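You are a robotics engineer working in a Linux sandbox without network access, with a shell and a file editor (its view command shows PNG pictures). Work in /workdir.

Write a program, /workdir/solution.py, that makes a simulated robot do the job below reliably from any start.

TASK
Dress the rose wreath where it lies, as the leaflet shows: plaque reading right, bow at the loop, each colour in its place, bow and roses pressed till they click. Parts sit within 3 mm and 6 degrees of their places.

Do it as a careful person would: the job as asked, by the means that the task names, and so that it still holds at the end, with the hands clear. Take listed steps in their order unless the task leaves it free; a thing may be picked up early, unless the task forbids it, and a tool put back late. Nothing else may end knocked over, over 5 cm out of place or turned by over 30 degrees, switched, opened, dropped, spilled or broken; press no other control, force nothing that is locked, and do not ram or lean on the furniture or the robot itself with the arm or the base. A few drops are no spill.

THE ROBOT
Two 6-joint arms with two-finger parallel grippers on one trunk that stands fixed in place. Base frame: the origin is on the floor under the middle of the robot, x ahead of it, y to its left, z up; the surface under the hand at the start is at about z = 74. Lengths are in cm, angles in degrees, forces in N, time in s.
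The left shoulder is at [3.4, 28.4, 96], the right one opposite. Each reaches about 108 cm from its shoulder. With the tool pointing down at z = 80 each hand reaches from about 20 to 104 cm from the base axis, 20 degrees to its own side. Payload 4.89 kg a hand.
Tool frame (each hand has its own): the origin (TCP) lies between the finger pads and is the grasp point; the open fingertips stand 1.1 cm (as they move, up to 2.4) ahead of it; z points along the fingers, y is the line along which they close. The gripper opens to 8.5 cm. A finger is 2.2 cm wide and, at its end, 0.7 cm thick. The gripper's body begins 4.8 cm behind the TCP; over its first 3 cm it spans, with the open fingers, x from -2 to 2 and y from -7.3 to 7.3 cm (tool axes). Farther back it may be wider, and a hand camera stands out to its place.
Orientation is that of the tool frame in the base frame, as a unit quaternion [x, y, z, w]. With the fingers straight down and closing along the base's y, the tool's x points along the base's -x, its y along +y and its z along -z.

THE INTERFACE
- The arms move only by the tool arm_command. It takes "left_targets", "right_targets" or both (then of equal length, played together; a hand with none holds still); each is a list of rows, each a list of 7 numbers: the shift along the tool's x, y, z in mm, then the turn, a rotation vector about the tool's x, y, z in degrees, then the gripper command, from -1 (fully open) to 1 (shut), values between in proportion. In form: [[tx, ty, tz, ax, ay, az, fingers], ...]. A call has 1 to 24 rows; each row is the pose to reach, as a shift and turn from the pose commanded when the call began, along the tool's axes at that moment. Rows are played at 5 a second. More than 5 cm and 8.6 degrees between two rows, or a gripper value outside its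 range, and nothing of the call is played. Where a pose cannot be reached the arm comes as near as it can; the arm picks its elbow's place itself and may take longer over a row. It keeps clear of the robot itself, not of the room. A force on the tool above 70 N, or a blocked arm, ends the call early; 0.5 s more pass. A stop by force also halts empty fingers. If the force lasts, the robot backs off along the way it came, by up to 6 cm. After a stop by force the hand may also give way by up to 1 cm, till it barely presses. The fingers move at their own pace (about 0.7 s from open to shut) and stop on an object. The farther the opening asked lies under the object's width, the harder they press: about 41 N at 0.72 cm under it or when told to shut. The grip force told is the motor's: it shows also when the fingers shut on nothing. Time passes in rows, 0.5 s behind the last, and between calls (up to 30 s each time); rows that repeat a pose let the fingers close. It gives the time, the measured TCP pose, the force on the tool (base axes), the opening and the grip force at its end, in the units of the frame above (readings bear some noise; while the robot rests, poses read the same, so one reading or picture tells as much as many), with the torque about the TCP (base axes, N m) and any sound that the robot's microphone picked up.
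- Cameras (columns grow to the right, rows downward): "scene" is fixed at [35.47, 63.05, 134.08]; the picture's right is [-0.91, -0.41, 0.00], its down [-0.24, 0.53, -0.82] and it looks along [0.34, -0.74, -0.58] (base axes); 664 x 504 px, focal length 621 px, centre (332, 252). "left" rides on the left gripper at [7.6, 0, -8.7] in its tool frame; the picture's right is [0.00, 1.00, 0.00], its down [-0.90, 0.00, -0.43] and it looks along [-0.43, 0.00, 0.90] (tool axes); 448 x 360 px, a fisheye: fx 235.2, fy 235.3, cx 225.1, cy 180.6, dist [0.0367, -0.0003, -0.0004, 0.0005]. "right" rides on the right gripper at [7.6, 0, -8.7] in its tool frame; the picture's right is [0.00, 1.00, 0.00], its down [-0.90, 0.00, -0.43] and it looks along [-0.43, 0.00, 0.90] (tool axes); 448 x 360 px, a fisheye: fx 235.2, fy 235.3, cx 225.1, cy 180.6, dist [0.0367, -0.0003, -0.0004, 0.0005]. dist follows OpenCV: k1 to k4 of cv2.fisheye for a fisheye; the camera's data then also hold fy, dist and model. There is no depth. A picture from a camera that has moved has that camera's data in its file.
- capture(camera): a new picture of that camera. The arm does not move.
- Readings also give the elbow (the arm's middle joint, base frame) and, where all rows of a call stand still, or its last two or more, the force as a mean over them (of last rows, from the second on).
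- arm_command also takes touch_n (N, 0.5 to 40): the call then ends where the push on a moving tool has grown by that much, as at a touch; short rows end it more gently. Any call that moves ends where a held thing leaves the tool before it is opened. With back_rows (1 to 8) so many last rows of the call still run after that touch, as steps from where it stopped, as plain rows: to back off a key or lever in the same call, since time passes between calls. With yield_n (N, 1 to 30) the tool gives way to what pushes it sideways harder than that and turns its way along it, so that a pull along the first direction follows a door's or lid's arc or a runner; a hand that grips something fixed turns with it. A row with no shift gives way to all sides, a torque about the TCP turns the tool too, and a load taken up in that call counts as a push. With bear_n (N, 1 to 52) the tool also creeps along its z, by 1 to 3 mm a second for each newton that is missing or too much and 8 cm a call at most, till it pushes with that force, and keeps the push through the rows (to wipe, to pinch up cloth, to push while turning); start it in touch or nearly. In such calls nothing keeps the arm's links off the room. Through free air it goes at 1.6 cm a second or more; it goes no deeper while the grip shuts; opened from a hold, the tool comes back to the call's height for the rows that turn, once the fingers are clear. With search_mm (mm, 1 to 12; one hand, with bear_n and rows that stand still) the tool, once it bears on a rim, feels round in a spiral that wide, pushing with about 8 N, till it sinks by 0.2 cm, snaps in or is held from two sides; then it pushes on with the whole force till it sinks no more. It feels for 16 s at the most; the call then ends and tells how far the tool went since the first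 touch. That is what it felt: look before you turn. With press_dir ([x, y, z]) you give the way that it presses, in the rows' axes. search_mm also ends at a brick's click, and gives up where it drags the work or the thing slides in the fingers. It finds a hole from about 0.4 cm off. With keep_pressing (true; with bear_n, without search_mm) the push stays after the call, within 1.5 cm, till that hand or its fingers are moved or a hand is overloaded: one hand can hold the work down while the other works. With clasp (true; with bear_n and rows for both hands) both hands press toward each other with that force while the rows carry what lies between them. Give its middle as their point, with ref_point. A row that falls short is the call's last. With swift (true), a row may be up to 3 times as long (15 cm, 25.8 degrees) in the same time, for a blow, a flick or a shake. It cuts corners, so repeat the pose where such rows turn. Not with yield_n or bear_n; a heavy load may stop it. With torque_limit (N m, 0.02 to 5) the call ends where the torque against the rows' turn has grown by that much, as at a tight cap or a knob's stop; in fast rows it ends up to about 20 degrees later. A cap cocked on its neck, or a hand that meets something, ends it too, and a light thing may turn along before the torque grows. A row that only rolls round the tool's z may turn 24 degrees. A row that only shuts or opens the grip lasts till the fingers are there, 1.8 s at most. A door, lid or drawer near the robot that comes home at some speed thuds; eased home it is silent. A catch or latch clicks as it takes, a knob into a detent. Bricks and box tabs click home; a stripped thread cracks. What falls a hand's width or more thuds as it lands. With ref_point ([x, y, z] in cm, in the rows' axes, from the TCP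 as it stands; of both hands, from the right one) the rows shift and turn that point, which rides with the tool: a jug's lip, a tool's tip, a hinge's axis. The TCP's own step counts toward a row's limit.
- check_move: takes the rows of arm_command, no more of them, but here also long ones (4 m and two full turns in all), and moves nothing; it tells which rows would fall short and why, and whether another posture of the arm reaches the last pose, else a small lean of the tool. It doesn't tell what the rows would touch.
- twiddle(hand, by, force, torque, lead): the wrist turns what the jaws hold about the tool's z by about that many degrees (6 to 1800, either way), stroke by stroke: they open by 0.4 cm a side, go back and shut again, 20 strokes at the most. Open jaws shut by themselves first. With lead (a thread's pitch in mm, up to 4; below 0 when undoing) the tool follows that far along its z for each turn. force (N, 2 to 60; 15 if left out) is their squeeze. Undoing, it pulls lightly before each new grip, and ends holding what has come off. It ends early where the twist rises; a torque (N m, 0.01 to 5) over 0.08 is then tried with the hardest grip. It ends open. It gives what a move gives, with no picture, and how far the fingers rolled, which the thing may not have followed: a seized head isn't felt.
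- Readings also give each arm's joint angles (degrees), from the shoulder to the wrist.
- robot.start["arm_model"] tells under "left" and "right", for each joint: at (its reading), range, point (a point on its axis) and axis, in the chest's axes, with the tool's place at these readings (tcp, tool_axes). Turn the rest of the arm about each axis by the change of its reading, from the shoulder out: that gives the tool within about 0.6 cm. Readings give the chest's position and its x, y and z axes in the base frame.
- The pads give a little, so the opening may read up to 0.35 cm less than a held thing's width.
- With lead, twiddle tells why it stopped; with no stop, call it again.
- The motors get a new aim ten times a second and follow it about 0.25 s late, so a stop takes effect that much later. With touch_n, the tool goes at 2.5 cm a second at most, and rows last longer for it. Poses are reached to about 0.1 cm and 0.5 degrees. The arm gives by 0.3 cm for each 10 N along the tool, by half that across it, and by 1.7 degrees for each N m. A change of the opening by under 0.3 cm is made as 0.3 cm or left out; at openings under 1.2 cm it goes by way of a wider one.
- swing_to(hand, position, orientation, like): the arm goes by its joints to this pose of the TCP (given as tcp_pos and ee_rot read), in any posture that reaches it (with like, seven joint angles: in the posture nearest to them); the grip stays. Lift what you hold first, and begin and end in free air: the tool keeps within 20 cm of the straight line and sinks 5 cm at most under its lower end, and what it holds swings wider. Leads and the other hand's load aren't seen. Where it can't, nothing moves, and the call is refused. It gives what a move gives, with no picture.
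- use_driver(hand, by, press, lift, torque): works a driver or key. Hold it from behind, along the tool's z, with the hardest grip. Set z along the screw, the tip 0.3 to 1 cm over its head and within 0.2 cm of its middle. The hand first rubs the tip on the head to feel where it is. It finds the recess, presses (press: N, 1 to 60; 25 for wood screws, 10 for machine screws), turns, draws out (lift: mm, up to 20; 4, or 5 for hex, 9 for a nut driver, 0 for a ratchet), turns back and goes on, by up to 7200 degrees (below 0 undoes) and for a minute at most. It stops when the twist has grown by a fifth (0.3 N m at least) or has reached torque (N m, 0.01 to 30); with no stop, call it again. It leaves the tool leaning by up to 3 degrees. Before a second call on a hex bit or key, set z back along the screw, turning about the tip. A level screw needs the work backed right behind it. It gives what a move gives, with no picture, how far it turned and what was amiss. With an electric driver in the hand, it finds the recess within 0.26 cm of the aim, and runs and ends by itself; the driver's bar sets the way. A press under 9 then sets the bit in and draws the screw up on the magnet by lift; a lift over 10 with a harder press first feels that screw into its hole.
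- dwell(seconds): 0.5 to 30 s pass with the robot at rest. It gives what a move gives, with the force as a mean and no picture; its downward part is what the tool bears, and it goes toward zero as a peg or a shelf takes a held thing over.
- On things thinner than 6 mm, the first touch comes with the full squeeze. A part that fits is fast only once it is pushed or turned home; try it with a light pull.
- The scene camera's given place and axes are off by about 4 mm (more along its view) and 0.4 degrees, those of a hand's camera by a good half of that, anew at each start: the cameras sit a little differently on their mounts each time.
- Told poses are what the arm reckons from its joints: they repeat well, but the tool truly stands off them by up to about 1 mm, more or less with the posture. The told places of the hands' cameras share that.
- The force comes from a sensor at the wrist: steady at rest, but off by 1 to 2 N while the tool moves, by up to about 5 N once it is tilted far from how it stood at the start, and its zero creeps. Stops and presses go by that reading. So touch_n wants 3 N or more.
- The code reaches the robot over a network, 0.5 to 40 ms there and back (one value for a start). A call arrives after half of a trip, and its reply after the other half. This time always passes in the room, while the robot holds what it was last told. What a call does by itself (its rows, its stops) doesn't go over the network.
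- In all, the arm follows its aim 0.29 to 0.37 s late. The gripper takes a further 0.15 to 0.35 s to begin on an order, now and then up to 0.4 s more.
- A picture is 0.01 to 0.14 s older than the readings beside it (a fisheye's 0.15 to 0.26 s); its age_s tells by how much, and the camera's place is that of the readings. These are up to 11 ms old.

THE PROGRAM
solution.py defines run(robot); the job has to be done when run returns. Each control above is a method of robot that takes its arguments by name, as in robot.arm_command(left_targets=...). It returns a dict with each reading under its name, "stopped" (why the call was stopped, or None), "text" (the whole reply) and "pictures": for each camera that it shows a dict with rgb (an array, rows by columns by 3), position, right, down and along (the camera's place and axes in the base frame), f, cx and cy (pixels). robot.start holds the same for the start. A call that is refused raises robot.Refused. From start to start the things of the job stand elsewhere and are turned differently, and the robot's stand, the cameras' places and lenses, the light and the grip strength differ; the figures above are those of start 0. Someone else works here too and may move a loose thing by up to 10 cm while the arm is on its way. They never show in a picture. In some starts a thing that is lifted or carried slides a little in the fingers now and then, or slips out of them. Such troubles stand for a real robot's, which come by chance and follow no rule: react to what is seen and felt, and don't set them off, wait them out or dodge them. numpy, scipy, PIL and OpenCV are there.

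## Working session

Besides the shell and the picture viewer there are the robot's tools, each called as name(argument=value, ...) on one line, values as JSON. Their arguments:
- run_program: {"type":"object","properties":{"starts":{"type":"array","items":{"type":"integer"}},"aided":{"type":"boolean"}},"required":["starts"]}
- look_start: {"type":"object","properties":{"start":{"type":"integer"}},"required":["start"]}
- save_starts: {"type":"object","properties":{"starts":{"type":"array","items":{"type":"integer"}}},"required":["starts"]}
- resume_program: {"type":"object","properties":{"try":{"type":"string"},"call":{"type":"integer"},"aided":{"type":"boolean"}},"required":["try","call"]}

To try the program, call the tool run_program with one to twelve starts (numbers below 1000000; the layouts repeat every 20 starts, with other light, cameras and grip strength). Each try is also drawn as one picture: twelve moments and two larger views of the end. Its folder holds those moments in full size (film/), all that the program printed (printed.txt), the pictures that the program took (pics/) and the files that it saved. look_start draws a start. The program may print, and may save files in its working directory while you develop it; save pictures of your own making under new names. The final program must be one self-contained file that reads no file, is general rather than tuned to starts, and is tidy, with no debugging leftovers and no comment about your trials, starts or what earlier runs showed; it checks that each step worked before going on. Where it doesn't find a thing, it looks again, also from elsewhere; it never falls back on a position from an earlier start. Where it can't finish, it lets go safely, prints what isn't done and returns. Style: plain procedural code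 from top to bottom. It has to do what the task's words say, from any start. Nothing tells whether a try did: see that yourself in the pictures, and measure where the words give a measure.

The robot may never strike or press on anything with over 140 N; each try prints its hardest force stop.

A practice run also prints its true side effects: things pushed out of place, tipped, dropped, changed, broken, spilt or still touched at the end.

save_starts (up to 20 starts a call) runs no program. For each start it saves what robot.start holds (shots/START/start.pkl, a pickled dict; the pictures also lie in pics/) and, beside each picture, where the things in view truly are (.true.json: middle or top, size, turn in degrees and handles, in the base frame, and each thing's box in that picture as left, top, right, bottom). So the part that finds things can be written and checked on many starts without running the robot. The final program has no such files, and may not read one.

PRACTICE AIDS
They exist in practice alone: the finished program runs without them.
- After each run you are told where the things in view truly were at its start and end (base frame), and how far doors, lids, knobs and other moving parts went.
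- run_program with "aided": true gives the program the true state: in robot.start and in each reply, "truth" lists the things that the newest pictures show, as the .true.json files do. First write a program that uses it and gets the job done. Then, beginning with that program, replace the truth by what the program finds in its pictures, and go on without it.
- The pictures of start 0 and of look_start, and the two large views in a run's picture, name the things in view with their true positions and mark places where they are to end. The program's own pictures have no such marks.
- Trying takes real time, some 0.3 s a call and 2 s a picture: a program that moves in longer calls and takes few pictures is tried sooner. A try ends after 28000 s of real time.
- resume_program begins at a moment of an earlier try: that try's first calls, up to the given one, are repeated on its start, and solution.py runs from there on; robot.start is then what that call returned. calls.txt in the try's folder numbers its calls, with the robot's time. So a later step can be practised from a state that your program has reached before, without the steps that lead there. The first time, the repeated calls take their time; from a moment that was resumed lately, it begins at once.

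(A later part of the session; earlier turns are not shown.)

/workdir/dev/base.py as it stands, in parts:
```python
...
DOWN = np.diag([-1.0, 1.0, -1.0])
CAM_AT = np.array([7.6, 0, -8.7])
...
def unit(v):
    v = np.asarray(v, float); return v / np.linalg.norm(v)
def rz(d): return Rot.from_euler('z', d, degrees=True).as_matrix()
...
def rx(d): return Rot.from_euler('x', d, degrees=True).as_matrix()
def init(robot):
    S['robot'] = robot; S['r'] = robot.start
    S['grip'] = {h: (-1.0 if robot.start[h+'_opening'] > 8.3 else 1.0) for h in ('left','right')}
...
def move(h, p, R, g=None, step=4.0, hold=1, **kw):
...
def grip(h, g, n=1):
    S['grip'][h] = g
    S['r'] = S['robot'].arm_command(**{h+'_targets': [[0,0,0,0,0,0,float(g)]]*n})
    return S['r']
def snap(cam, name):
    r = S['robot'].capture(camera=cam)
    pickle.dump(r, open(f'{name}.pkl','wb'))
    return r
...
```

View /workdir/runs/002_start0/film.png

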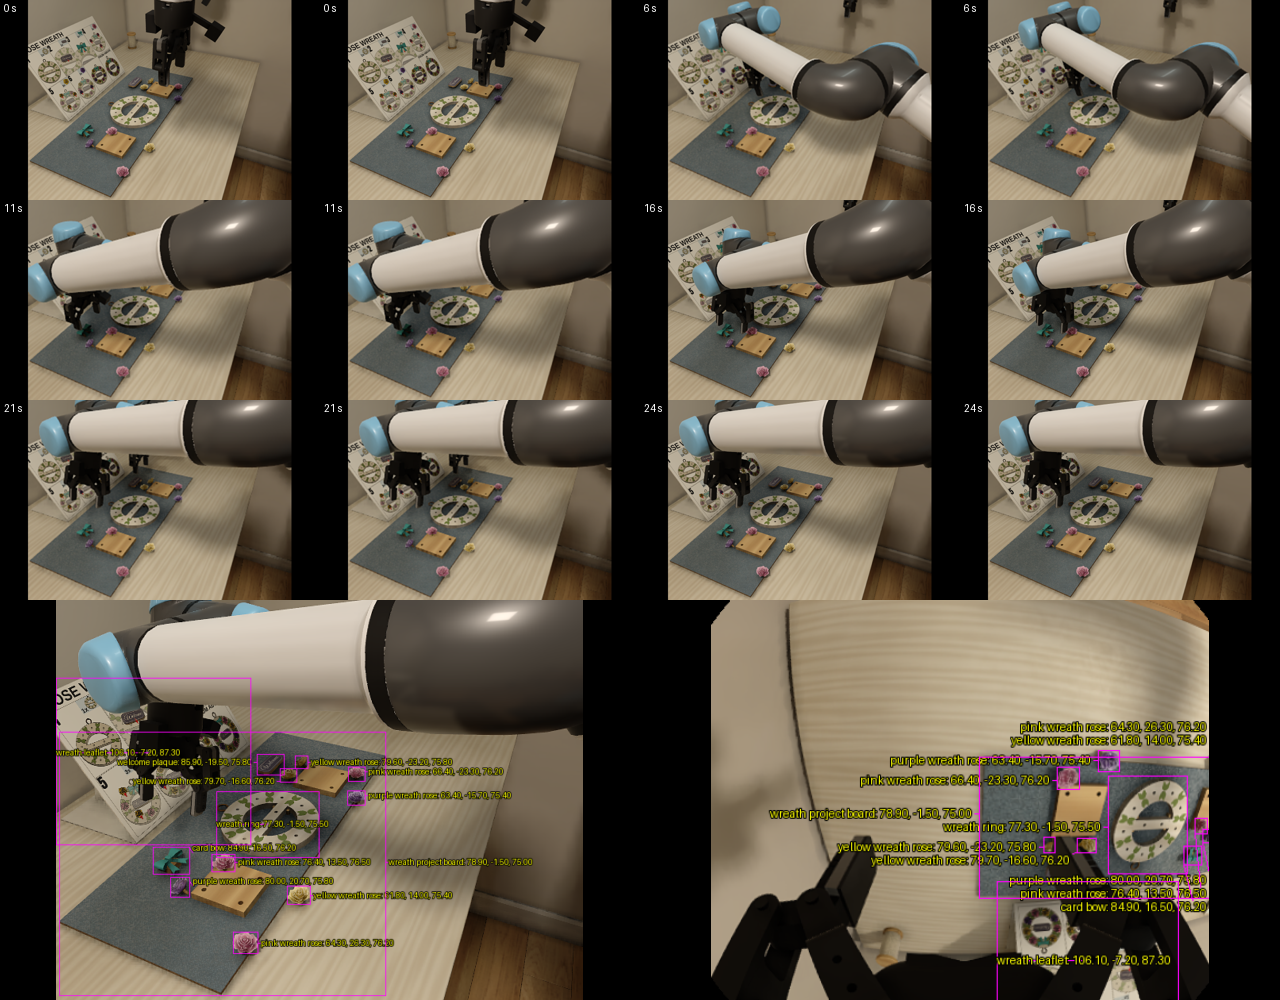

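View /tmp/006_left.png

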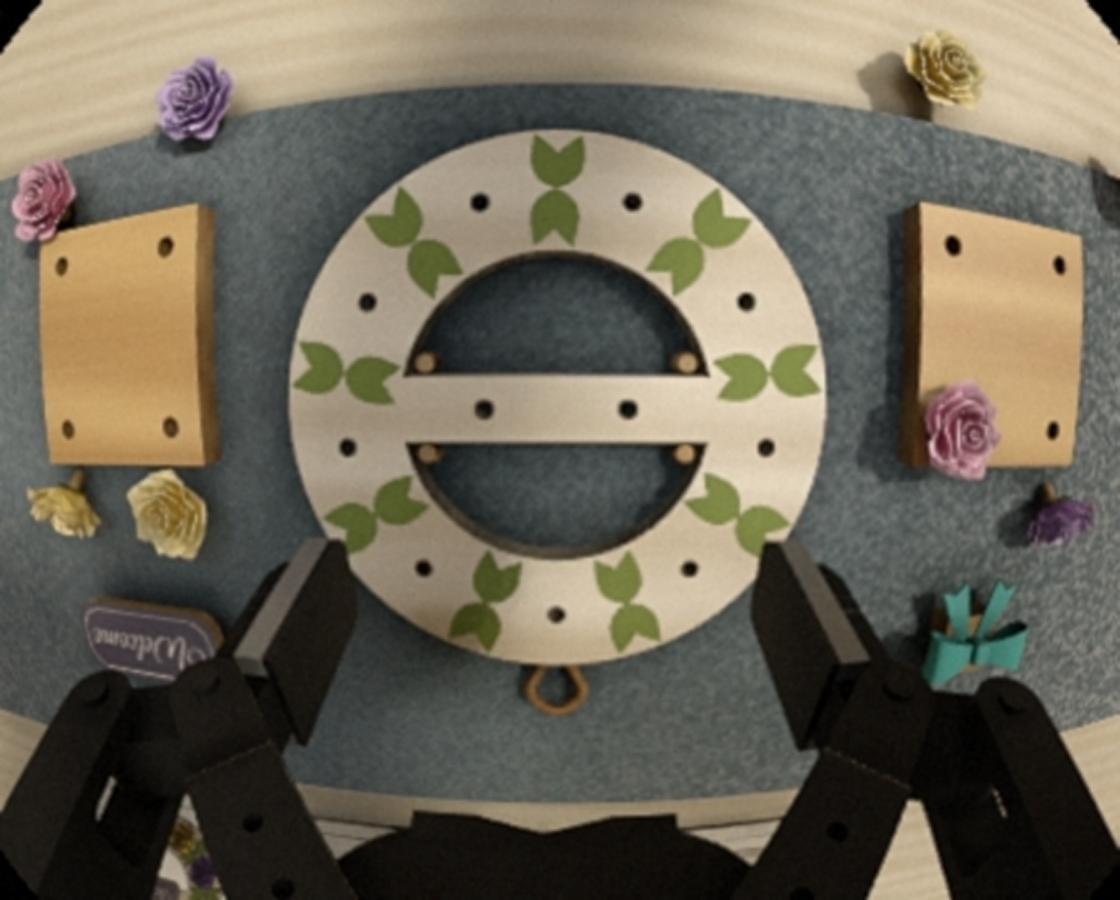

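View /tmp/008_left.png

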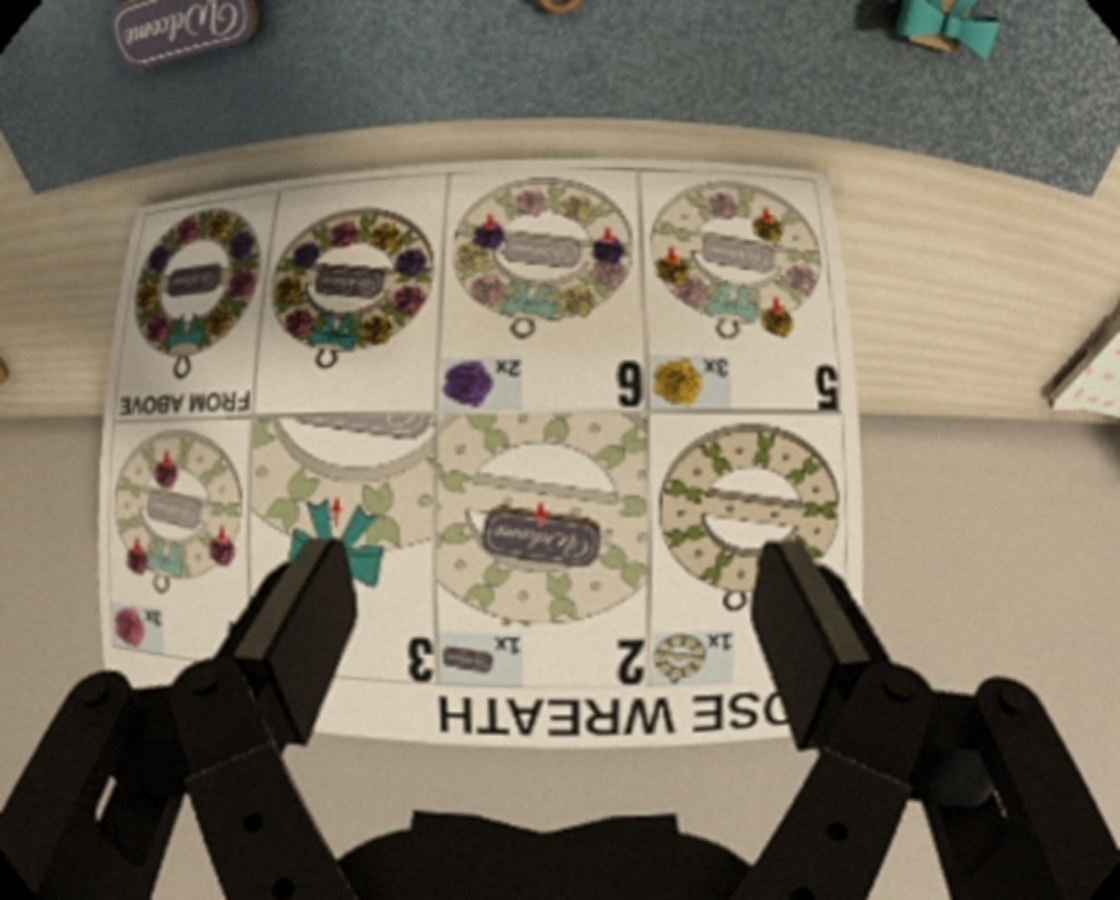

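View /tmp/012_left.png

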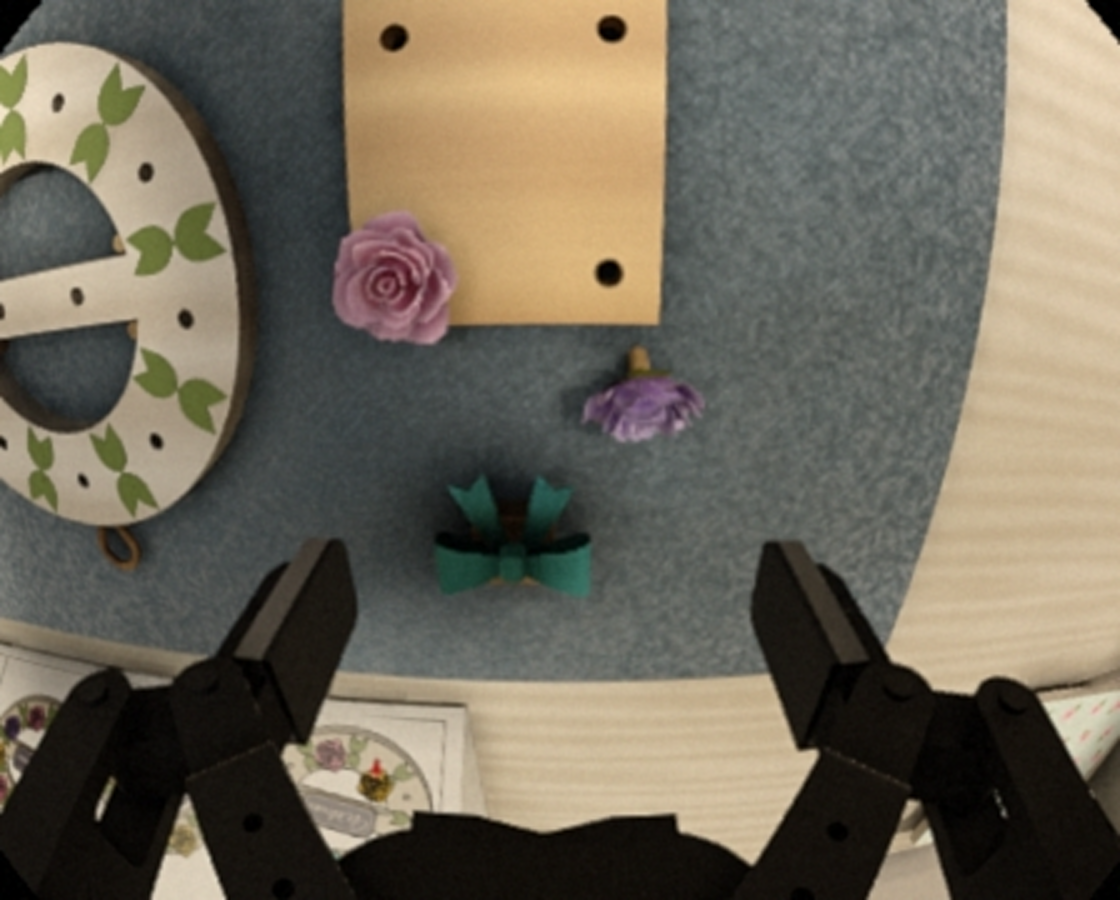

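View /tmp/015_left.png

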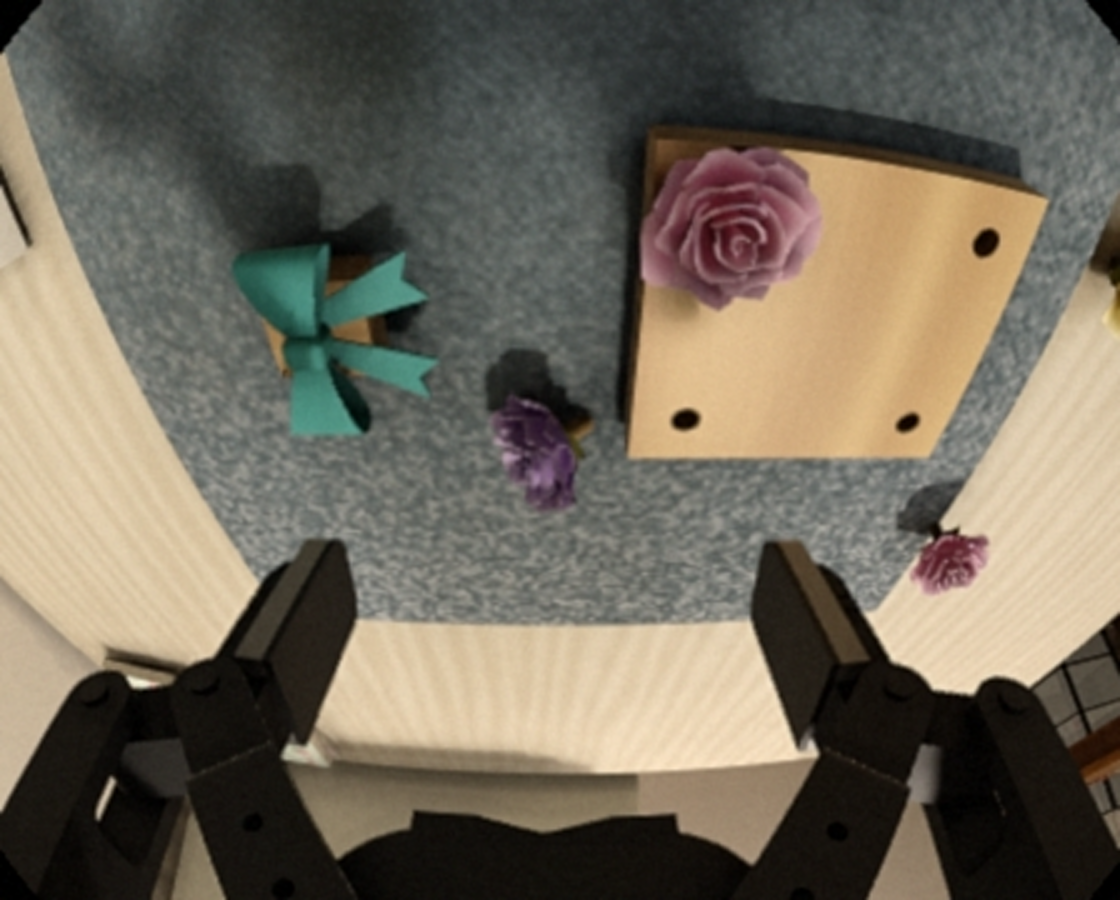

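View /tmp/021_right.png

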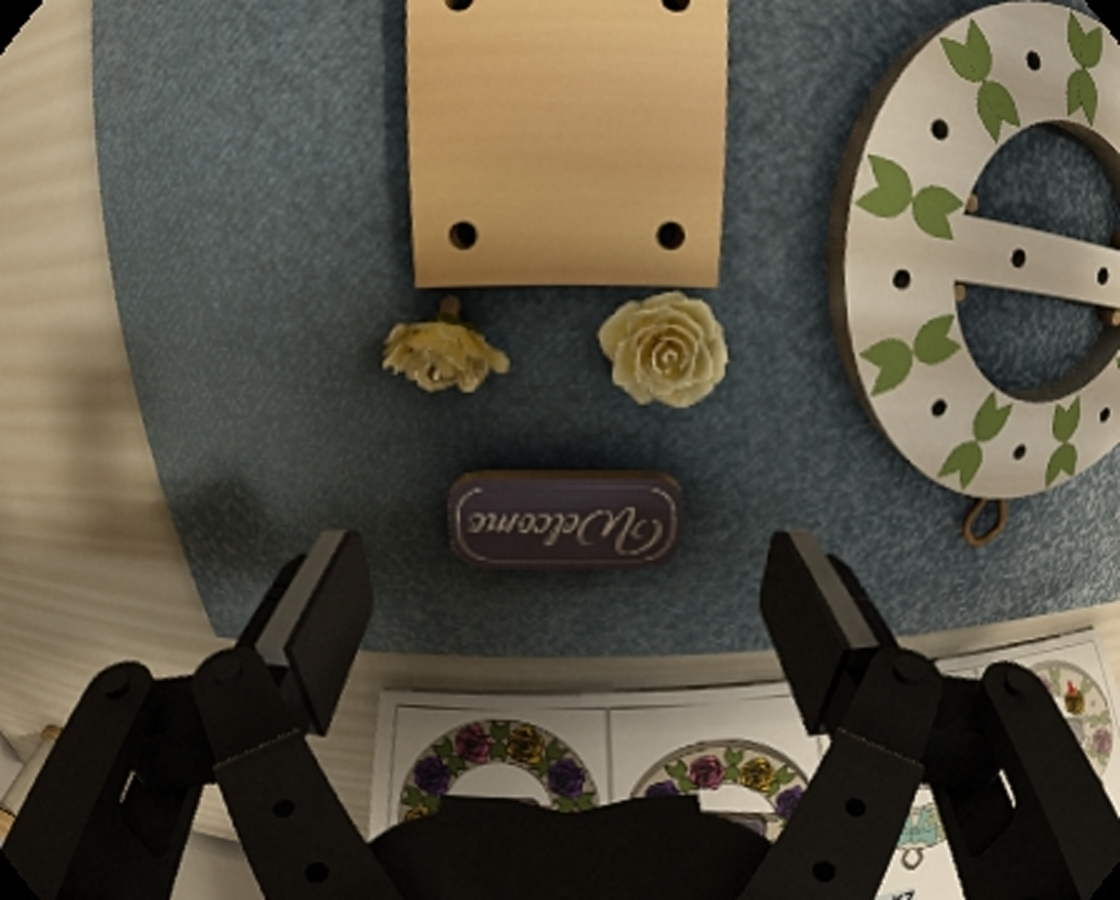

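```bash
cd /workdir; python3 -c "
import pickle,numpy as np
np.set_printoptions(precision=2,suppress=True)
for s in range(20):
    d=pickle.load(open(f'shots/{s}/start.pkl','rb'))
    print(s,d['left_tcp_pos'],d['left_ee_rot'],d['left_joint angles'],'|',d['right_tcp_pos'],d['right_ee_rot'],d['right_joint angles'],d['left_opening'],d['chest position'], d['left']['f'] if 'left' in d else d['pictures']['left']['f'], d['pictures']['right']['f'],d['pictures']['left']['rgb'].shape)
print(d.keys())
"
python3 -c "
import cv2,numpy as np
ims=[cv2.imread(f'shots/{s}/pics/000_left.png') for s in range(1,13)]
cv2.imwrite('/tmp/a.png',np.vstack([np.hstack(ims[i:i+4]) for i in (0,4,8)]))
"
```

```text
0 [52.59, 19.48, 108.55] [0.0, 1.0, 0.0, 0.0] [10.8, 1.6, 0.0, 96.8, 98.4, 90.0, 10.8] | [68.62, -34.01, 100.67] [0.0, 1.0, -0.001, 0.001] [-5.0, 19.4, 0.0, 87.3, 106.8, 90.1, -5.0] 8.51 [0.01, 0.01, 96.0] 235.2 235.2 (360, 448, 3)
1 [59.42, 11.28, 100.18] [0.0, 1.0, 0.0, 0.001] [17.4, 17.6, 0.0, 90.4, 108.1, 90.0, 17.4] | [64.45, -33.48, 107.86] [0.0, 1.0, 0.0, 0.0] [-4.8, 11.8, 0.0, 86.3, 98.2, 90.0, -4.9] 8.53 [-0.01, 0.02, 96.0] 235.2 235.2 (360, 448, 3)
2 [60.03, 32.54, 99.97] [-0.001, 1.0, -0.002, 0.0] [-4.3, 8.8, 0.0, 101.8, 110.6, 89.8, -4.2] | [61.77, -21.21, 102.2] [0.0, 1.0, 0.0, 0.0] [7.4, 14.0, 0.0, 92.0, 106.1, 90.0, 7.4] 8.51 [-0.0, 0.01, 95.99] 235.2 235.2 (360, 448, 3)
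3 [50.97, 23.36, 108.62] [0.001, 1.0, 0.0, 0.0] [6.5, -2.7, 0.0, 100.9, 98.2, 90.0, 6.4] | [64.73, -21.86, 102.69] [0.001, 1.0, 0.0, 0.001] [6.4, 17.2, 0.0, 87.1, 104.4, 90.0, 6.5] 8.5 [0.0, -0.02, 96.01] 235.2 235.2 (360, 448, 3)
4 [53.84, 15.63, 107.07] [0.0, 1.0, 0.0, 0.0] [14.7, 5.9, 0.0, 94.4, 100.3, 90.0, 14.7] | [55.77, -32.91, 98.8] [0.0, 1.0, 0.0, -0.001] [-5.0, 3.7, 0.0, 109.4, 113.1, 90.0, -5.0] 8.52 [-0.0, 0.01, 96.03] 235.2 235.2 (360, 448, 3)
5 [56.84, 27.93, 108.59] [0.0, 1.0, 0.0, 0.0] [0.7, 3.0, 0.0, 95.3, 98.3, 90.0, 0.8] | [69.46, -23.34, 100.62] [-0.001, 1.0, 0.0, 0.001] [4.7, 23.4, 0.0, 81.7, 105.2, 90.0, 4.6] 8.52 [-0.01, -0.02, 96.01] 235.2 235.2 (360, 448, 3)
6 [64.81, 24.63, 104.28] [-0.001, 1.0, 0.0, 0.001] [3.8, 15.7, 0.0, 86.7, 102.5, 90.0, 3.9] | [53.91, -26.76, 100.98] [0.0, 1.0, 0.0, 0.0] [2.2, 2.2, 0.0, 107.6, 109.7, 90.0, 2.2] 8.53 [-0.01, -0.0, 96.02] 235.2 235.2 (360, 448, 3)
7 [60.6, 28.11, 103.6] [0.0, 1.0, 0.0, 0.0] [0.5, 9.3, 0.0, 95.7, 105.0, 90.0, 0.5] | [64.56, -21.23, 98.91] [0.0, 1.0, 0.0, -0.001] [7.1, 18.9, 0.0, 90.7, 109.5, 90.0, 7.1] 8.52 [-0.02, -0.01, 96.0] 235.2 235.2 (360, 448, 3)
8 [63.82, 31.13, 101.47] [-0.001, 1.0, -0.001, 0.0] [-2.5, 13.4, 0.0, 93.9, 107.3, 89.9, -2.5] | [59.0, -19.66, 108.47] [0.0, 1.0, 0.0, 0.0] [9.4, 9.6, 0.0, 88.1, 97.6, 90.0, 9.4] 8.51 [0.0, -0.01, 95.99] 235.2 235.2 (360, 448, 3)
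9 [56.35, 20.99, 101.74] [0.003, 1.0, 0.003, -0.001] [8.5, 7.7, 0.0, 100.4, 108.0, 90.2, 8.2] | [60.49, -25.57, 101.66] [0.0, 1.0, 0.0, -0.001] [3.2, 10.8, 0.0, 96.8, 107.5, 90.0, 3.2] 8.51 [0.01, -0.0, 95.99] 235.2 235.2 (360, 448, 3)
10 [55.52, 25.24, 100.17] [0.0, 1.0, 0.0, 0.0] [3.8, 5.3, 0.0, 105.6, 110.9, 90.0, 3.8] | [54.45, -25.2, 106.58] [0.001, 1.0, 0.001, -0.001] [3.9, 1.5, 0.0, 99.9, 101.2, 89.9, 4.0] 8.52 [-0.01, 0.01, 96.0] 235.2 235.2 (360, 448, 3)
11 [65.3, 28.63, 109.45] [0.0, 1.0, 0.0, 0.0] [0.0, 14.0, 0.0, 81.3, 95.3, 90.0, 0.0] | [67.88, -18.67, 101.85] [0.001, 1.0, 0.0, 0.0] [9.0, 23.0, 0.0, 80.3, 103.3, 90.0, 9.0] 8.53 [-0.01, -0.01, 96.0] 235.2 235.2 (360, 448, 3)
12 [69.52, 30.23, 100.96] [0.0, 1.0, 0.0, 0.0] [-1.5, 21.3, 0.0, 84.2, 105.5, 90.0, -1.5] | [61.41, -20.86, 106.94] [0.0, 1.0, 0.0, 0.0] [7.8, 12.4, 0.0, 87.0, 99.4, 90.0, 7.8] 8.53 [0.02, 0.01, 95.98] 235.2 235.2 (360, 448, 3)
13 [64.18, 26.19, 100.99] [0.0, 1.0, 0.0, 0.0] [2.4, 15.6, 0.0, 91.9, 107.5, 90.0, 2.4] | [53.05, -18.22, 107.79] [0.0, 1.0, -0.001, 0.0] [12.1, 3.2, 0.0, 96.2, 99.4, 90.1, 12.2] 8.51 [-0.01, 0.02, 96.0] 235.2 235.2 (360, 448, 3)
14 [51.52, 22.16, 108.0] [-0.003, 1.0, -0.001, 0.0] [7.9, -1.2, 0.0, 100.4, 99.2, 89.9, 8.2] | [52.45, -19.84, 102.67] [0.0, 1.0, 0.0, 0.0] [10.4, 3.0, 0.0, 104.1, 107.1, 90.0, 10.5] 8.53 [-0.0, -0.01, 96.01] 235.2 235.2 (360, 448, 3)
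15 [51.27, 22.66, 108.66] [0.0, 1.0, 0.0, 0.0] [7.3, -1.9, 0.0, 100.1, 98.2, 90.0, 7.3] | [53.62, -16.43, 109.48] [0.0, 1.0, 0.0, -0.001] [13.9, 4.7, 0.0, 92.2, 96.8, 90.0, 13.9] 8.51 [0.0, 0.0, 96.02] 235.2 235.2 (360, 448, 3)
16 [62.17, 20.24, 100.45] [0.0, 1.0, 0.0, 0.0] [8.3, 15.7, 0.0, 92.5, 108.2, 90.0, 8.3] | [69.89, -34.72, 104.66] [0.0, 1.0, -0.002, 0.0] [-5.5, 19.7, 0.0, 80.8, 100.6, 90.2, -5.5] 8.52 [0.01, -0.0, 96.01] 235.2 235.2 (360, 448, 3)
17 [61.43, 28.59, 99.53] [0.0, 1.0, 0.0, 0.001] [0.1, 11.9, 0.0, 98.8, 110.8, 90.0, 0.1] | [71.82, -34.48, 99.84] [-0.001, 1.0, -0.002, 0.001] [-5.1, 23.8, 0.0, 82.2, 106.1, 90.2, -5.2] 8.52 [0.0, -0.01, 95.99] 235.2 235.2 (360, 448, 3)
18 [61.33, 37.24, 106.95] [0.0, 1.0, 0.0, 0.0] [-9.0, 7.2, 0.0, 93.1, 100.3, 90.0, -9.0] | [66.24, -21.58, 98.66] [0.0, 1.0, 0.0, -0.001] [6.5, 20.9, 0.0, 88.2, 109.0, 90.0, 6.6] 8.53 [0.0, -0.0, 95.99] 235.2 235.2 (360, 448, 3)
19 [60.39, 29.94, 103.54] [0.0, 1.0, 0.0, 0.0] [-1.4, 8.5, 0.0, 96.8, 105.2, 90.0, -1.4] | [60.7, -22.55, 103.28] [-0.001, 1.0, 0.0, 0.001] [6.2, 11.6, 0.0, 93.4, 105.1, 90.1, 6.2] 8.5 [-0.01, 0.02, 95.98] 235.2 235.2 (360, 448, 3)
dict_keys(['stopped', 'text', 'clock', 'left_tcp_pos', 'left_ee_rot', 'left_wrist_force', 'left_ft_torque', 'left_opening', 'left_grip_force', 'left_joint angles', 'left_elbow', 'right_tcp_pos', 'right_ee_rot', 'right_wrist_force', 'right_ft_torque', 'right_opening', 'right_grip_force', 'right_joint angles', 'right_elbow', 'chest position', 'chest axes', 'pictures', 'arm_model'])
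```

View /tmp/a.png

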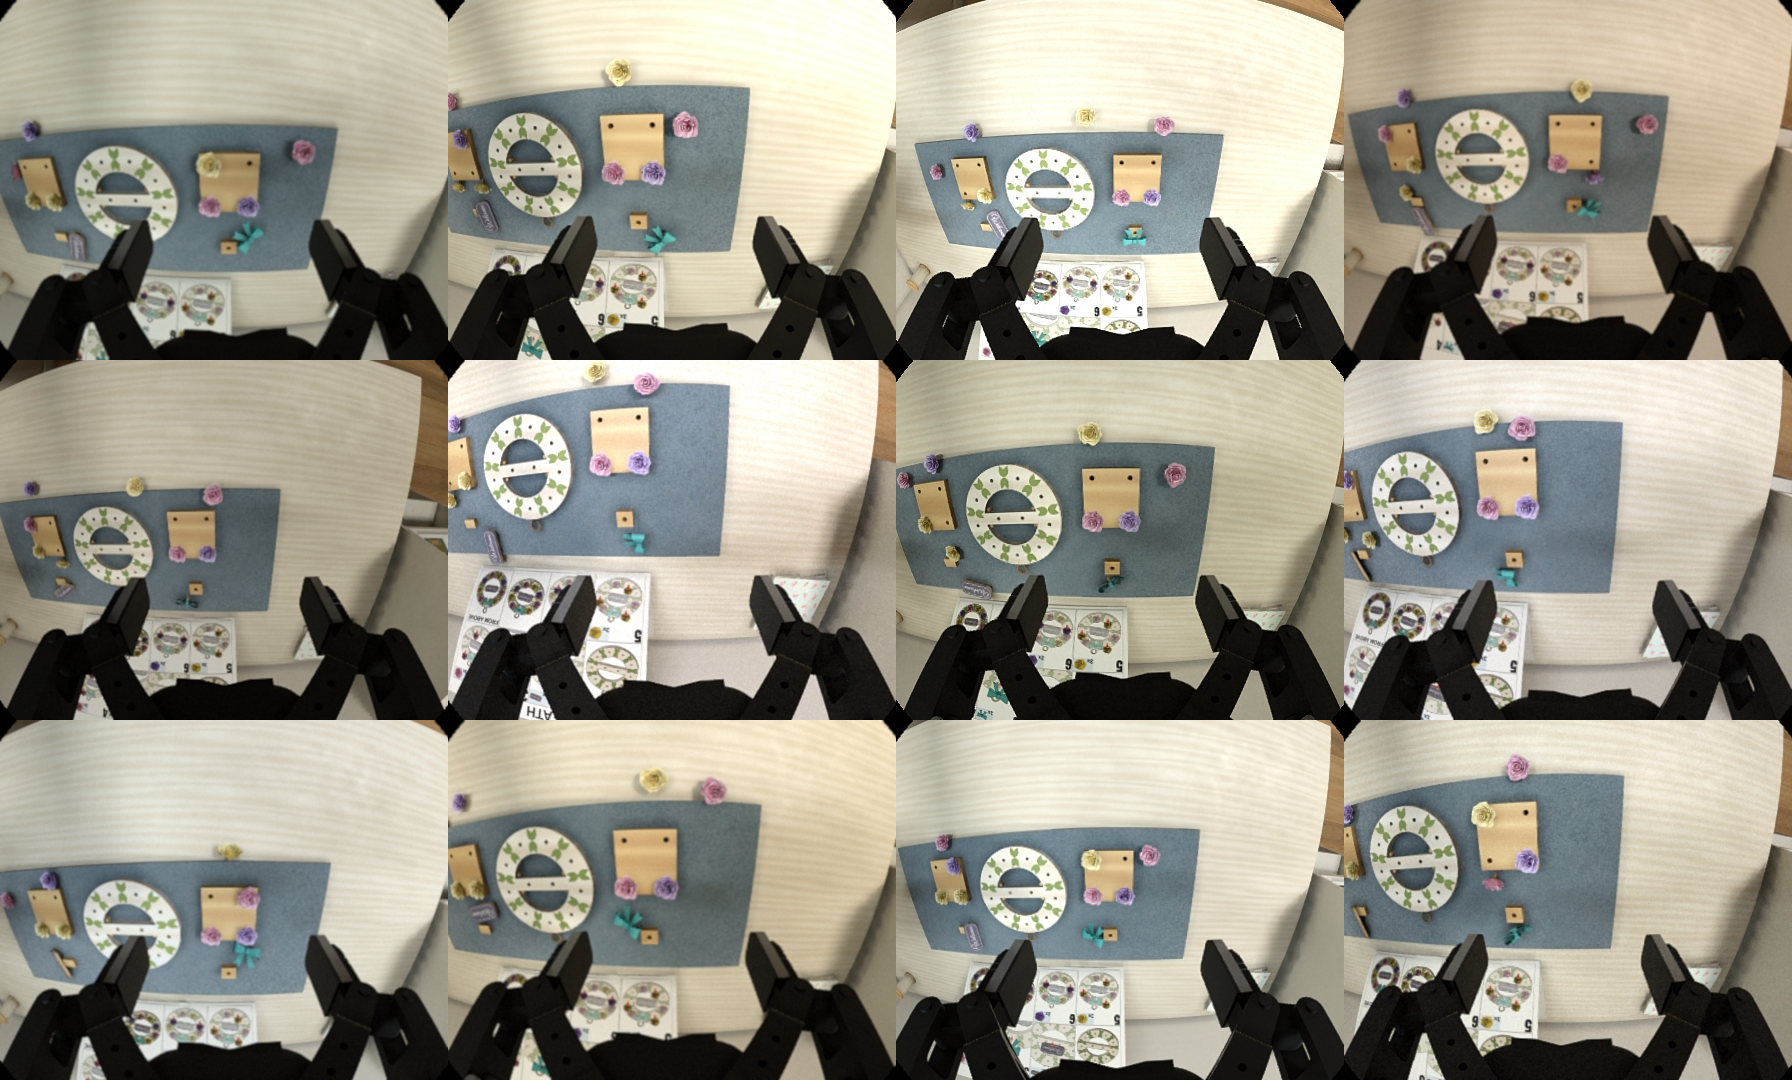

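```bash
cd /workdir/dev && cat >> base.py <<'EOF'
def gcmd(w): return float(np.clip(1 - 2*w/8.5, -1, 1))
def tip_ahead(w): return 2.4 - 5.715 + np.sqrt(5.715**2 - (w/2-0.6)**2)
JO = [0,1,3,4,5,6]
def fk(model, q):
    R = np.eye(3); t = np.zeros(3); ax=[]; pt=[]
    for j, a in zip(JO, q):
        w = unit(model['axis'][j]); c = np.array(model['point'][j])
        ax.append(R@w); pt.append(R@c+t)
        Rj = cv2.Rodrigues(w*np.radians(a-model['at'][j]))[0]
        t = t + R@(c-Rj@c); R = R@Rj
    p = R@np.array(model['tcp'])+t
    return p+[0,0,96], R@np.array(model['tool_axes']).T, np.array(ax), np.array(pt)+[0,0,96]
def ik(model, p, R, q):
    q = np.array(q, float)
    for i in range(60):
        p0,R0,ax,pt = fk(model,q)
        e = np.r_[(p-p0)/20, cv2.Rodrigues(R@R0.T)[0].ravel()]
        if np.abs(e).max()<1e-3: return q
        J = np.vstack([np.cross(ax,p0-pt).T/20, ax.T])
        d = np.linalg.solve(J.T@J+1e-3*np.eye(6), J.T@e)
        q += np.degrees(d*min(1,0.3/np.abs(d).max()))
    return None
def frame(z, x):
    z = unit(z); x = unit(np.array(x)-z*(z@x)); return np.c_[x, np.cross(z,x), z]
EOF
cat > t1.py <<'EOF'
exec(open('base.py').read())
np.set_printoptions(precision=1,suppress=True)
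d=pickle.load(open('../shots/13/start.pkl','rb'))
M=d['arm_model']
for h,sg in (('left',1),('right',-1)):
    m=M[h]; q0=np.array(m['at'])[JO]
    # reach with tool down
    for z in (79,85,90,95):
        out=[]
        for y in (-25,-10,0,10,25):
            best=0
            for x in np.arange(60,105,1.0):
                q=ik(m,np.array([x,y*sg,z]),DOWN,q0)
                if q is not None and q[2]>8: best=x
            out.append(best)
        print(h,z,out)
    for a in (45,60,75):
      for tilt in (70,90):
        for roll in (90,-90,180):
            z=rz(-sg*a)@np.array([np.sin(np.radians(tilt)),0,-np.cos(np.radians(tilt))])
            R=frame(z,[0,0,-1])@rz(roll)
            c=np.array([50,0,92])-11*z
            p=c-R@CAM_AT
            q=q0
            from scipy.spatial.transform import Slerp
            sl=Slerp([0,1],Rot.from_matrix([DOWN,R])); p0=fk(m,q0)[0]
            for s in np.linspace(0,1,10):
                if q is not None: q=ik(m,p0+(p-p0)*s,sl(s).as_matrix(),q)
            print(h,a,tilt,roll,p,q, None if q is None else fk(m,q)[3][3:,2])
EOF
python3 t1.py
```

```text
left 79 [np.float64(69.0), np.float64(82.0), np.float64(88.0), np.float64(92.0), np.float64(96.0)]
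left 85 [np.float64(68.0), np.float64(81.0), np.float64(87.0), np.float64(91.0), np.float64(95.0)]
left 90 [np.float64(66.0), np.float64(80.0), np.float64(86.0), np.float64(90.0), np.float64(94.0)]
left 95 [np.float64(64.0), np.float64(78.0), np.float64(84.0), np.float64(89.0), np.float64(93.0)]
left 45 70 90 [43.1 -3.8 92.8] [ 33.2  35.7 136.1 241.4  78.9 -94.1] [91.7 91.7 97.6]
left 45 70 -90 [53.8  6.9 92.8] [  9.7  35.3 136.1 237.3  57.1  76.4] [91.9 91.9 97.6]
left 45 70 180 [46.6  3.4 85.6] [ 18.9  49.8 138.6 256.3  65.5 170.5] [84.7 84.7 90.5]
left 45 90 90 [43.  -3.7 92. ] [ 32.6  53.7 129.3 273.1  77.6 -90. ] [82. 82. 92.]
left 45 90 -90 [53.7  7.  92. ] [  8.1  53.7 128.4 272.   53.1  90. ] [82. 82. 92.]
left 45 90 180 [48.4  1.6 84.4] [ 19.7  66.5 124.3 280.8  64.7 180. ] [74.4 74.4 84.4]
left 60 70 90 [42.3 -1.9 92.8] [  21.5   34.5  139.9  239.5   54.2 -105.2] [92.  92.  97.7]
left 60 70 -90 [55.5  5.7 92.8] [  4.8  35.3 130.8 223.5  39.5  63.8] [92.6 92.6 97.6]
left 60 70 180 [47.6  4.1 85.6] [  8.7  48.3 137.7 245.8  42.8 156.9] [85.3 85.3 90.5]
left 60 90 90 [42.3 -1.8 92. ] [ 19.6  53.9 131.8 275.7  49.6 -90. ] [82. 82. 92.]
left 60 90 -90 [55.4  5.8 92. ] [  2.8  53.9 120.7 264.6  32.8  90. ] [82. 82. 92.]
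left 60 90 180 [48.9  2.  84.4] [ 10.   66.  121.6 277.7  40.  180. ] [74.4 74.4 84.4]
left 75 70 90 [42.1  0.1 92.8] [  11.6   31.6  141.   223.6   32.9 -124.3] [93.3 93.3 97.6]
left 75 70 -90 [56.8  4.1 92.8] [  3.3  34.3 124.5 199.5  26.8  44. ] [94.5 94.5 97.6]
left 75 70 180 [48.8  4.6 85.6] [  3.1  43.9 135.2 219.6  26.7 133.7] [87.4 87.4 90.5]
left 75 90 90 [42.1  0.3 92. ] [  9.2  53.7 129.1 272.8  24.2 -90. ] [82. 82. 92.]
left 75 90 -90 [56.7  4.2 92. ] [  1.3  55.6 110.  255.7  16.3  90. ] [82. 82. 92.]
left 75 90 180 [49.4  2.2 84.4] [  4.6  65.5 115.  270.5  19.5 180. ] [74.4 74.4 84.4]
right 79 [np.float64(69.0), np.float64(82.0), np.float64(88.0), np.float64(92.0), np.float64(96.0)]
right 85 [np.float64(68.0), np.float64(81.0), np.float64(87.0), np.float64(91.0), np.float64(95.0)]
right 90 [np.float64(66.0), np.float64(79.0), np.float64(86.0), np.float64(90.0), np.float64(94.0)]
right 95 [np.float64(64.0), np.float64(78.0), np.float64(84.0), np.float64(89.0), np.float64(93.0)]
right 45 70 90 [53.8 -6.9 92.8] [  9.7  35.3 136.1 237.3  57.1  76.4] [91.9 91.9 97.6]
right 45 70 -90 [43.1  3.8 92.8] [ 33.2  35.7 136.1 241.5  78.9 -94.1] [91.7 91.7 97.7]
right 45 70 180 [46.6 -3.4 85.6] [ 18.8  49.8 138.6 256.3  65.5 170.5] [84.7 84.7 90.5]
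right 45 90 90 [53.7 -7.  92. ] [  8.1  53.7 128.4 272.1  53.1  90. ] [82. 82. 92.]
right 45 90 -90 [43.   3.7 92. ] [ 32.6  53.7 129.4 273.1  77.6 -90. ] [82. 82. 92.]
right 45 90 180 [48.4 -1.6 84.4] [ 19.7  66.6 124.3 280.9  64.7 180. ] [74.4 74.4 84.4]
right 60 70 90 [55.5 -5.7 92.8] [  4.8  35.3 130.8 223.5  39.5  63.8] [92.6 92.6 97.6]
right 60 70 -90 [42.3  1.9 92.8] [  21.5   34.5  140.   239.5   54.2 -105.2] [92.  92.  97.7]
right 60 70 180 [47.6 -4.1 85.6] [  8.7  48.3 137.7 245.8  42.8 156.9] [85.3 85.3 90.5]
right 60 90 90 [55.4 -5.8 92. ] [  2.8  53.9 120.7 264.6  32.8  90. ] [82. 82. 92.]
right 60 90 -90 [42.3  1.8 92. ] [ 19.6  54.  131.8 275.8  49.6 -90. ] [82. 82. 92.]
right 60 90 180 [48.9 -2.  84.4] [ 10.   66.1 121.6 277.7  40.  180. ] [74.4 74.4 84.4]
right 75 70 90 [56.8 -4.1 92.8] [  3.2  34.3 124.5 199.5  26.8  43.9] [94.5 94.5 97.6]
right 75 70 -90 [42.1 -0.1 92.8] [  11.6   31.6  141.   223.6   32.9 -124.3] [93.3 93.3 97.6]
right 75 70 180 [48.8 -4.6 85.6] [  3.1  43.9 135.3 219.7  26.7 133.8] [87.4 87.4 90.5]
right 75 90 90 [56.7 -4.2 92. ] [  1.3  55.6 110.  255.7  16.3  90. ] [82. 82. 92.]
right 75 90 -90 [42.1 -0.3 92. ] [  9.1  53.7 129.1 272.8  24.1 -90. ] [82. 82. 92.]
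right 75 90 180 [49.4 -2.2 84.4] [  4.5  65.5 115.  270.6  19.5 180. ] [74.4 74.4 84.4]
```

```bash
cd /workdir/dev && cat > e2.py <<'EOF'
def show(h, name, spot, rolls=(0,45,90,135,-45,-90,-135), back=2.0):
    v = 'right' if h=='left' else 'left'; sg = 1 if h=='left' else -1
    Rh = rx(-sg*35)@DOWN; Rv = rx(sg*55)@DOWN
    spot = np.array(spot,float)
    cam = spot - 11*Rv[:,2]
    move(h, spot-back*Rh[:,2], Rh)
    move(v, cam-Rv@CAM_AT-8*Rv[:,2], Rv, 1.0)
    r=move(v, cam-Rv@CAM_AT, Rv, 1.0)
    print(r['text'])
    snap(h, name+'_own')
    for a in rolls:
        r = move(h, spot-back*Rh[:,2], Rh@rz(a), hold=2)
        print(a, [k for k in r if 'reach' in k or 'clear' in k], r[h+'_tcp_pos'], r[h+'_opening'])
        c = snap(v, f'{name}_{a}'); c['state']=r; pickle.dump(c, open(f'{name}_{a}.pkl','wb'))
    move(h, spot-back*Rh[:,2], Rh)
    move(v, cam-Rv@CAM_AT-8*Rv[:,2], Rv)
    move(v, [55,-sg*30,95], DOWN)
def pick(h, p, R, w, wg):
    p=np.array(p,float)
    move(h, p+[0,0,8], R, gcmd(w), hold=3)
    r=move(h, p, R, step=1.5, hold=2)
    print('before', r[h+'_tcp_pos'], r[h+'_opening'], r[h+'_wrist_force'])
    for g in wg:
        r=grip(h, gcmd(g), 2); print('grip',g, r[h+'_opening'], r[h+'_grip_force'], r[h+'_wrist_force'])
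    r=move(h, p+[0,0,10], R, step=1.5)
    print('lifted', r[h+'_opening'], r[h+'_grip_force'], r[h+'_wrist_force'])
def put(h,p,R,w):
    p=np.array(p,float)
    move(h, p+[0,0,10], R); move(h, p+[0,0,2], R, hold=2)
    r=move(h, p, R, step=0.5, touch_n=5); print(r['text'])
    grip(h, gcmd(w), 3); move(h,p+[0,0,10],R,step=2)
def run(robot):
    init(robot)
    move('right', [55,-30,95], DOWN)
    p=[71.4,23.5,78.8]
    pick('left', p, DOWN, 4.8, [3.8,3.4,3.0,2.6,0]); show('left','rose',[48,5,88]); put('left',p,DOWN,4.8)
    p=[80.8,26.5,78.4]
    pick('left', p, DOWN, 6.6, [5.6,5.2,4.8]); show('left','bow',[48,5,88]); put('left',p,DOWN,6.6)
    move('left', [55,30,95], DOWN)
    p=[80.9,-9.5,77.8]; R=rz(90)@DOWN
    pick('right', p, R, 5.4, [4.0,3.6,3.2,0]); show('right','plaque',[48,5,88]); put('right',p,R,5.4)
EOF
cat base.py e2.py > ../solution.py
```

```text
(no output)
```

run_program(starts=[13], aided=true)

```text
start 13: the program did not end by itself; ended at 26348 s after 29416 calls; force stops 0; side effects: wreath rose3 broken; picture: runs/003_start13/film.png
truly, at the start (base frame, cm): welcome plaque middle [80.9, -9.5, 75.8], turned -90.0 degrees; pink wreath rose middle [55.1, -10.2, 75.4], turned -117.0 degrees; yellow wreath rose middle [57.6, 14.5, 75.4], turned -111.0 degrees; purple wreath rose middle [71.4, 29.5, 76.5], turned -90.0 degrees; pink wreath rose middle [71.4, 23.5, 76.5], turned -90.0 degrees; yellow wreath rose middle [71.4, -12.5, 76.5], turned -90.0 degrees; purple wreath rose middle [56.0, 0.5, 75.4], turned -47.0 degrees; pink wreath rose middle [55.2, 31.0, 75.4], turned 117.0 degrees; yellow wreath rose middle [71.4, -6.5, 76.5], turned -90.0 degrees; card bow middle [79.9, 26.5, 76.2], turned -90.0 degrees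; wreath ring middle [72.3, 8.5, 75.5], turned -90.0 degrees; wreath project board middle [73.9, 8.5, 75.0], turned -90.0 degrees
truly, at the end (base frame, cm): welcome plaque middle [80.9, -9.5, 75.8], turned -90.0 degrees; pink wreath rose middle [55.4, -10.2, 75.4], turned -117.0 degrees; yellow wreath rose middle [57.6, 14.5, 75.4], turned -111.0 degrees; purple wreath rose middle [71.4, 29.5, 76.5], turned -90.0 degrees; pink wreath rose middle [56.6, 7.0, 74.9], turned -120.0 degrees; yellow wreath rose middle [71.4, -12.5, 76.5], turned -90.0 degrees; purple wreath rose middle [56.0, 0.5, 75.4], turned -47.0 degrees; pink wreath rose middle [55.2, 31.0, 75.4], turned 117.0 degrees; yellow wreath rose middle [71.4, -6.5, 76.5], turned -90.0 degrees; card bow middle [79.9, 26.5, 76.2], turned -90.0 degrees; wreath ring middle [72.3, 8.5, 75.5], turned -90.0 degrees; wreath project board middle [73.9, 8.5, 75.0], turned -90.0 degrees
es)
right_tcp_pos: [54.92, -29.95, 94.93]
right_ee_rot: [0.001, 1.0, 0.001, -0.001]
right_wrist_force: [0.6, 0.2, 0.3]
right_ft_torque: [-0.01, 0.09, -0.05]
right_opening: 0.0
right_grip_force: 31.7
right_joint angles: [-1.6, 6.0, 0.0, 113.2, 119.1, 89.9, -1.5]
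right_elbow: [10.4, -41.41, 138.31]
left joints allow a turn about the tool's z of: [0.0, -350.0]
chest position: [-0.02, 0.02, 96.0]
chest axes: [[1.0, 0.0, 0.0001], [0.0, 1.0, 0.0], [-0.0001, 0.0, 1.0]]
stopped in row 2 (left hand): the force on the tool changed by as much as was asked; the commanded pose now lies on the row's line, as far along as the tool got
stopped stopped in row 2 (left hand): the arm was blocked (hand on something outside); the commanded pose is now the measured one
before [53.25, 8.62, 80.72] 6.57 [1.6, -1.6, -2.0]
grip 5.6 5.54 0.0 [0.4, -0.4, -1.9]
grip 5.2 5.15 0.1 [0.0, 0.7, -1.4]
grip 4.8 4.75 0.0 [1.5, 1.1, -1.4]
lifted 4.75 0.0 [1.4, 1.3, -1.1]
clock: 866.9
left_tcp_pos: [52.96, 8.89, 80.82]
left_ee_rot: [-0.563, 0.519, 0.159, 0.623]
left_wrist_force: [-0.2, -0.9, -0.3]
left_ft_torque: [0.06, -0.02, -0.06]
left_opening: 4.75
left_grip_force: 0.0
left_joint angles: [44.7, 50.1, 0.0, 89.3, 81.3, 160.9, -177.4]
left_elbow: [28.7, 18.59, 123.3]
right_tcp_pos: [55.6, 1.32, 90.59]
right_ee_rot: [-0.001, 0.887, 0.462, 0.0]
right_wrist_force: [0.2, -2.2, -1.2]
right_ft_torque: [0.33, 0.04, -0.06]
right_opening: 0.0
right_grip_force: 31.7
right_joint angles: [11.2, 28.6, 0.0, 115.0, 159.0, 36.5, 18.9]
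right_elbow: [25.78, -37.39, 133.31]
right hand out of reach, approached as far as the arm can: row 3 (row 3: the arm would meet the other arm; short by 2.2 cm and 0.0 degrees)
right joints allow a turn about the tool's z of: [30.0, -20.0]
chest position: [0.02, 0.01, 96.0]
chest axes: [[1.0, 0.0, 0.0001], [0.0, 1.0, 0.0], [-0.0001, 0.0, 1.0]]
stops so far: 1
0 ['left hand out of reach, approached as far as the arm can'] [52.96, 8.89, 80.82] 4.75
45 ['left hand out of reach, approached as far as the arm can'] [52.97, 8.89, 80.83] 4.75
90 ['left hand out of reach, approached as far as the arm can'] [52.97, 8.89, 80.83] 4.75
135 ['left hand out of reach, approached as far as the arm can'] [52.97, 8.89, 80.83] 4.75
-45 ['left hand out of reach, approached as far as the arm can'] [52.97, 8.9, 80.82] 4.75
-90 ['left hand out of reach, approached as far as the arm can'] [52.97, 8.9, 80.82] 4.75
-135 ['left hand out of reach, approached as far as the arm can'] [52.97, 8.9, 80.82] 4.75
```

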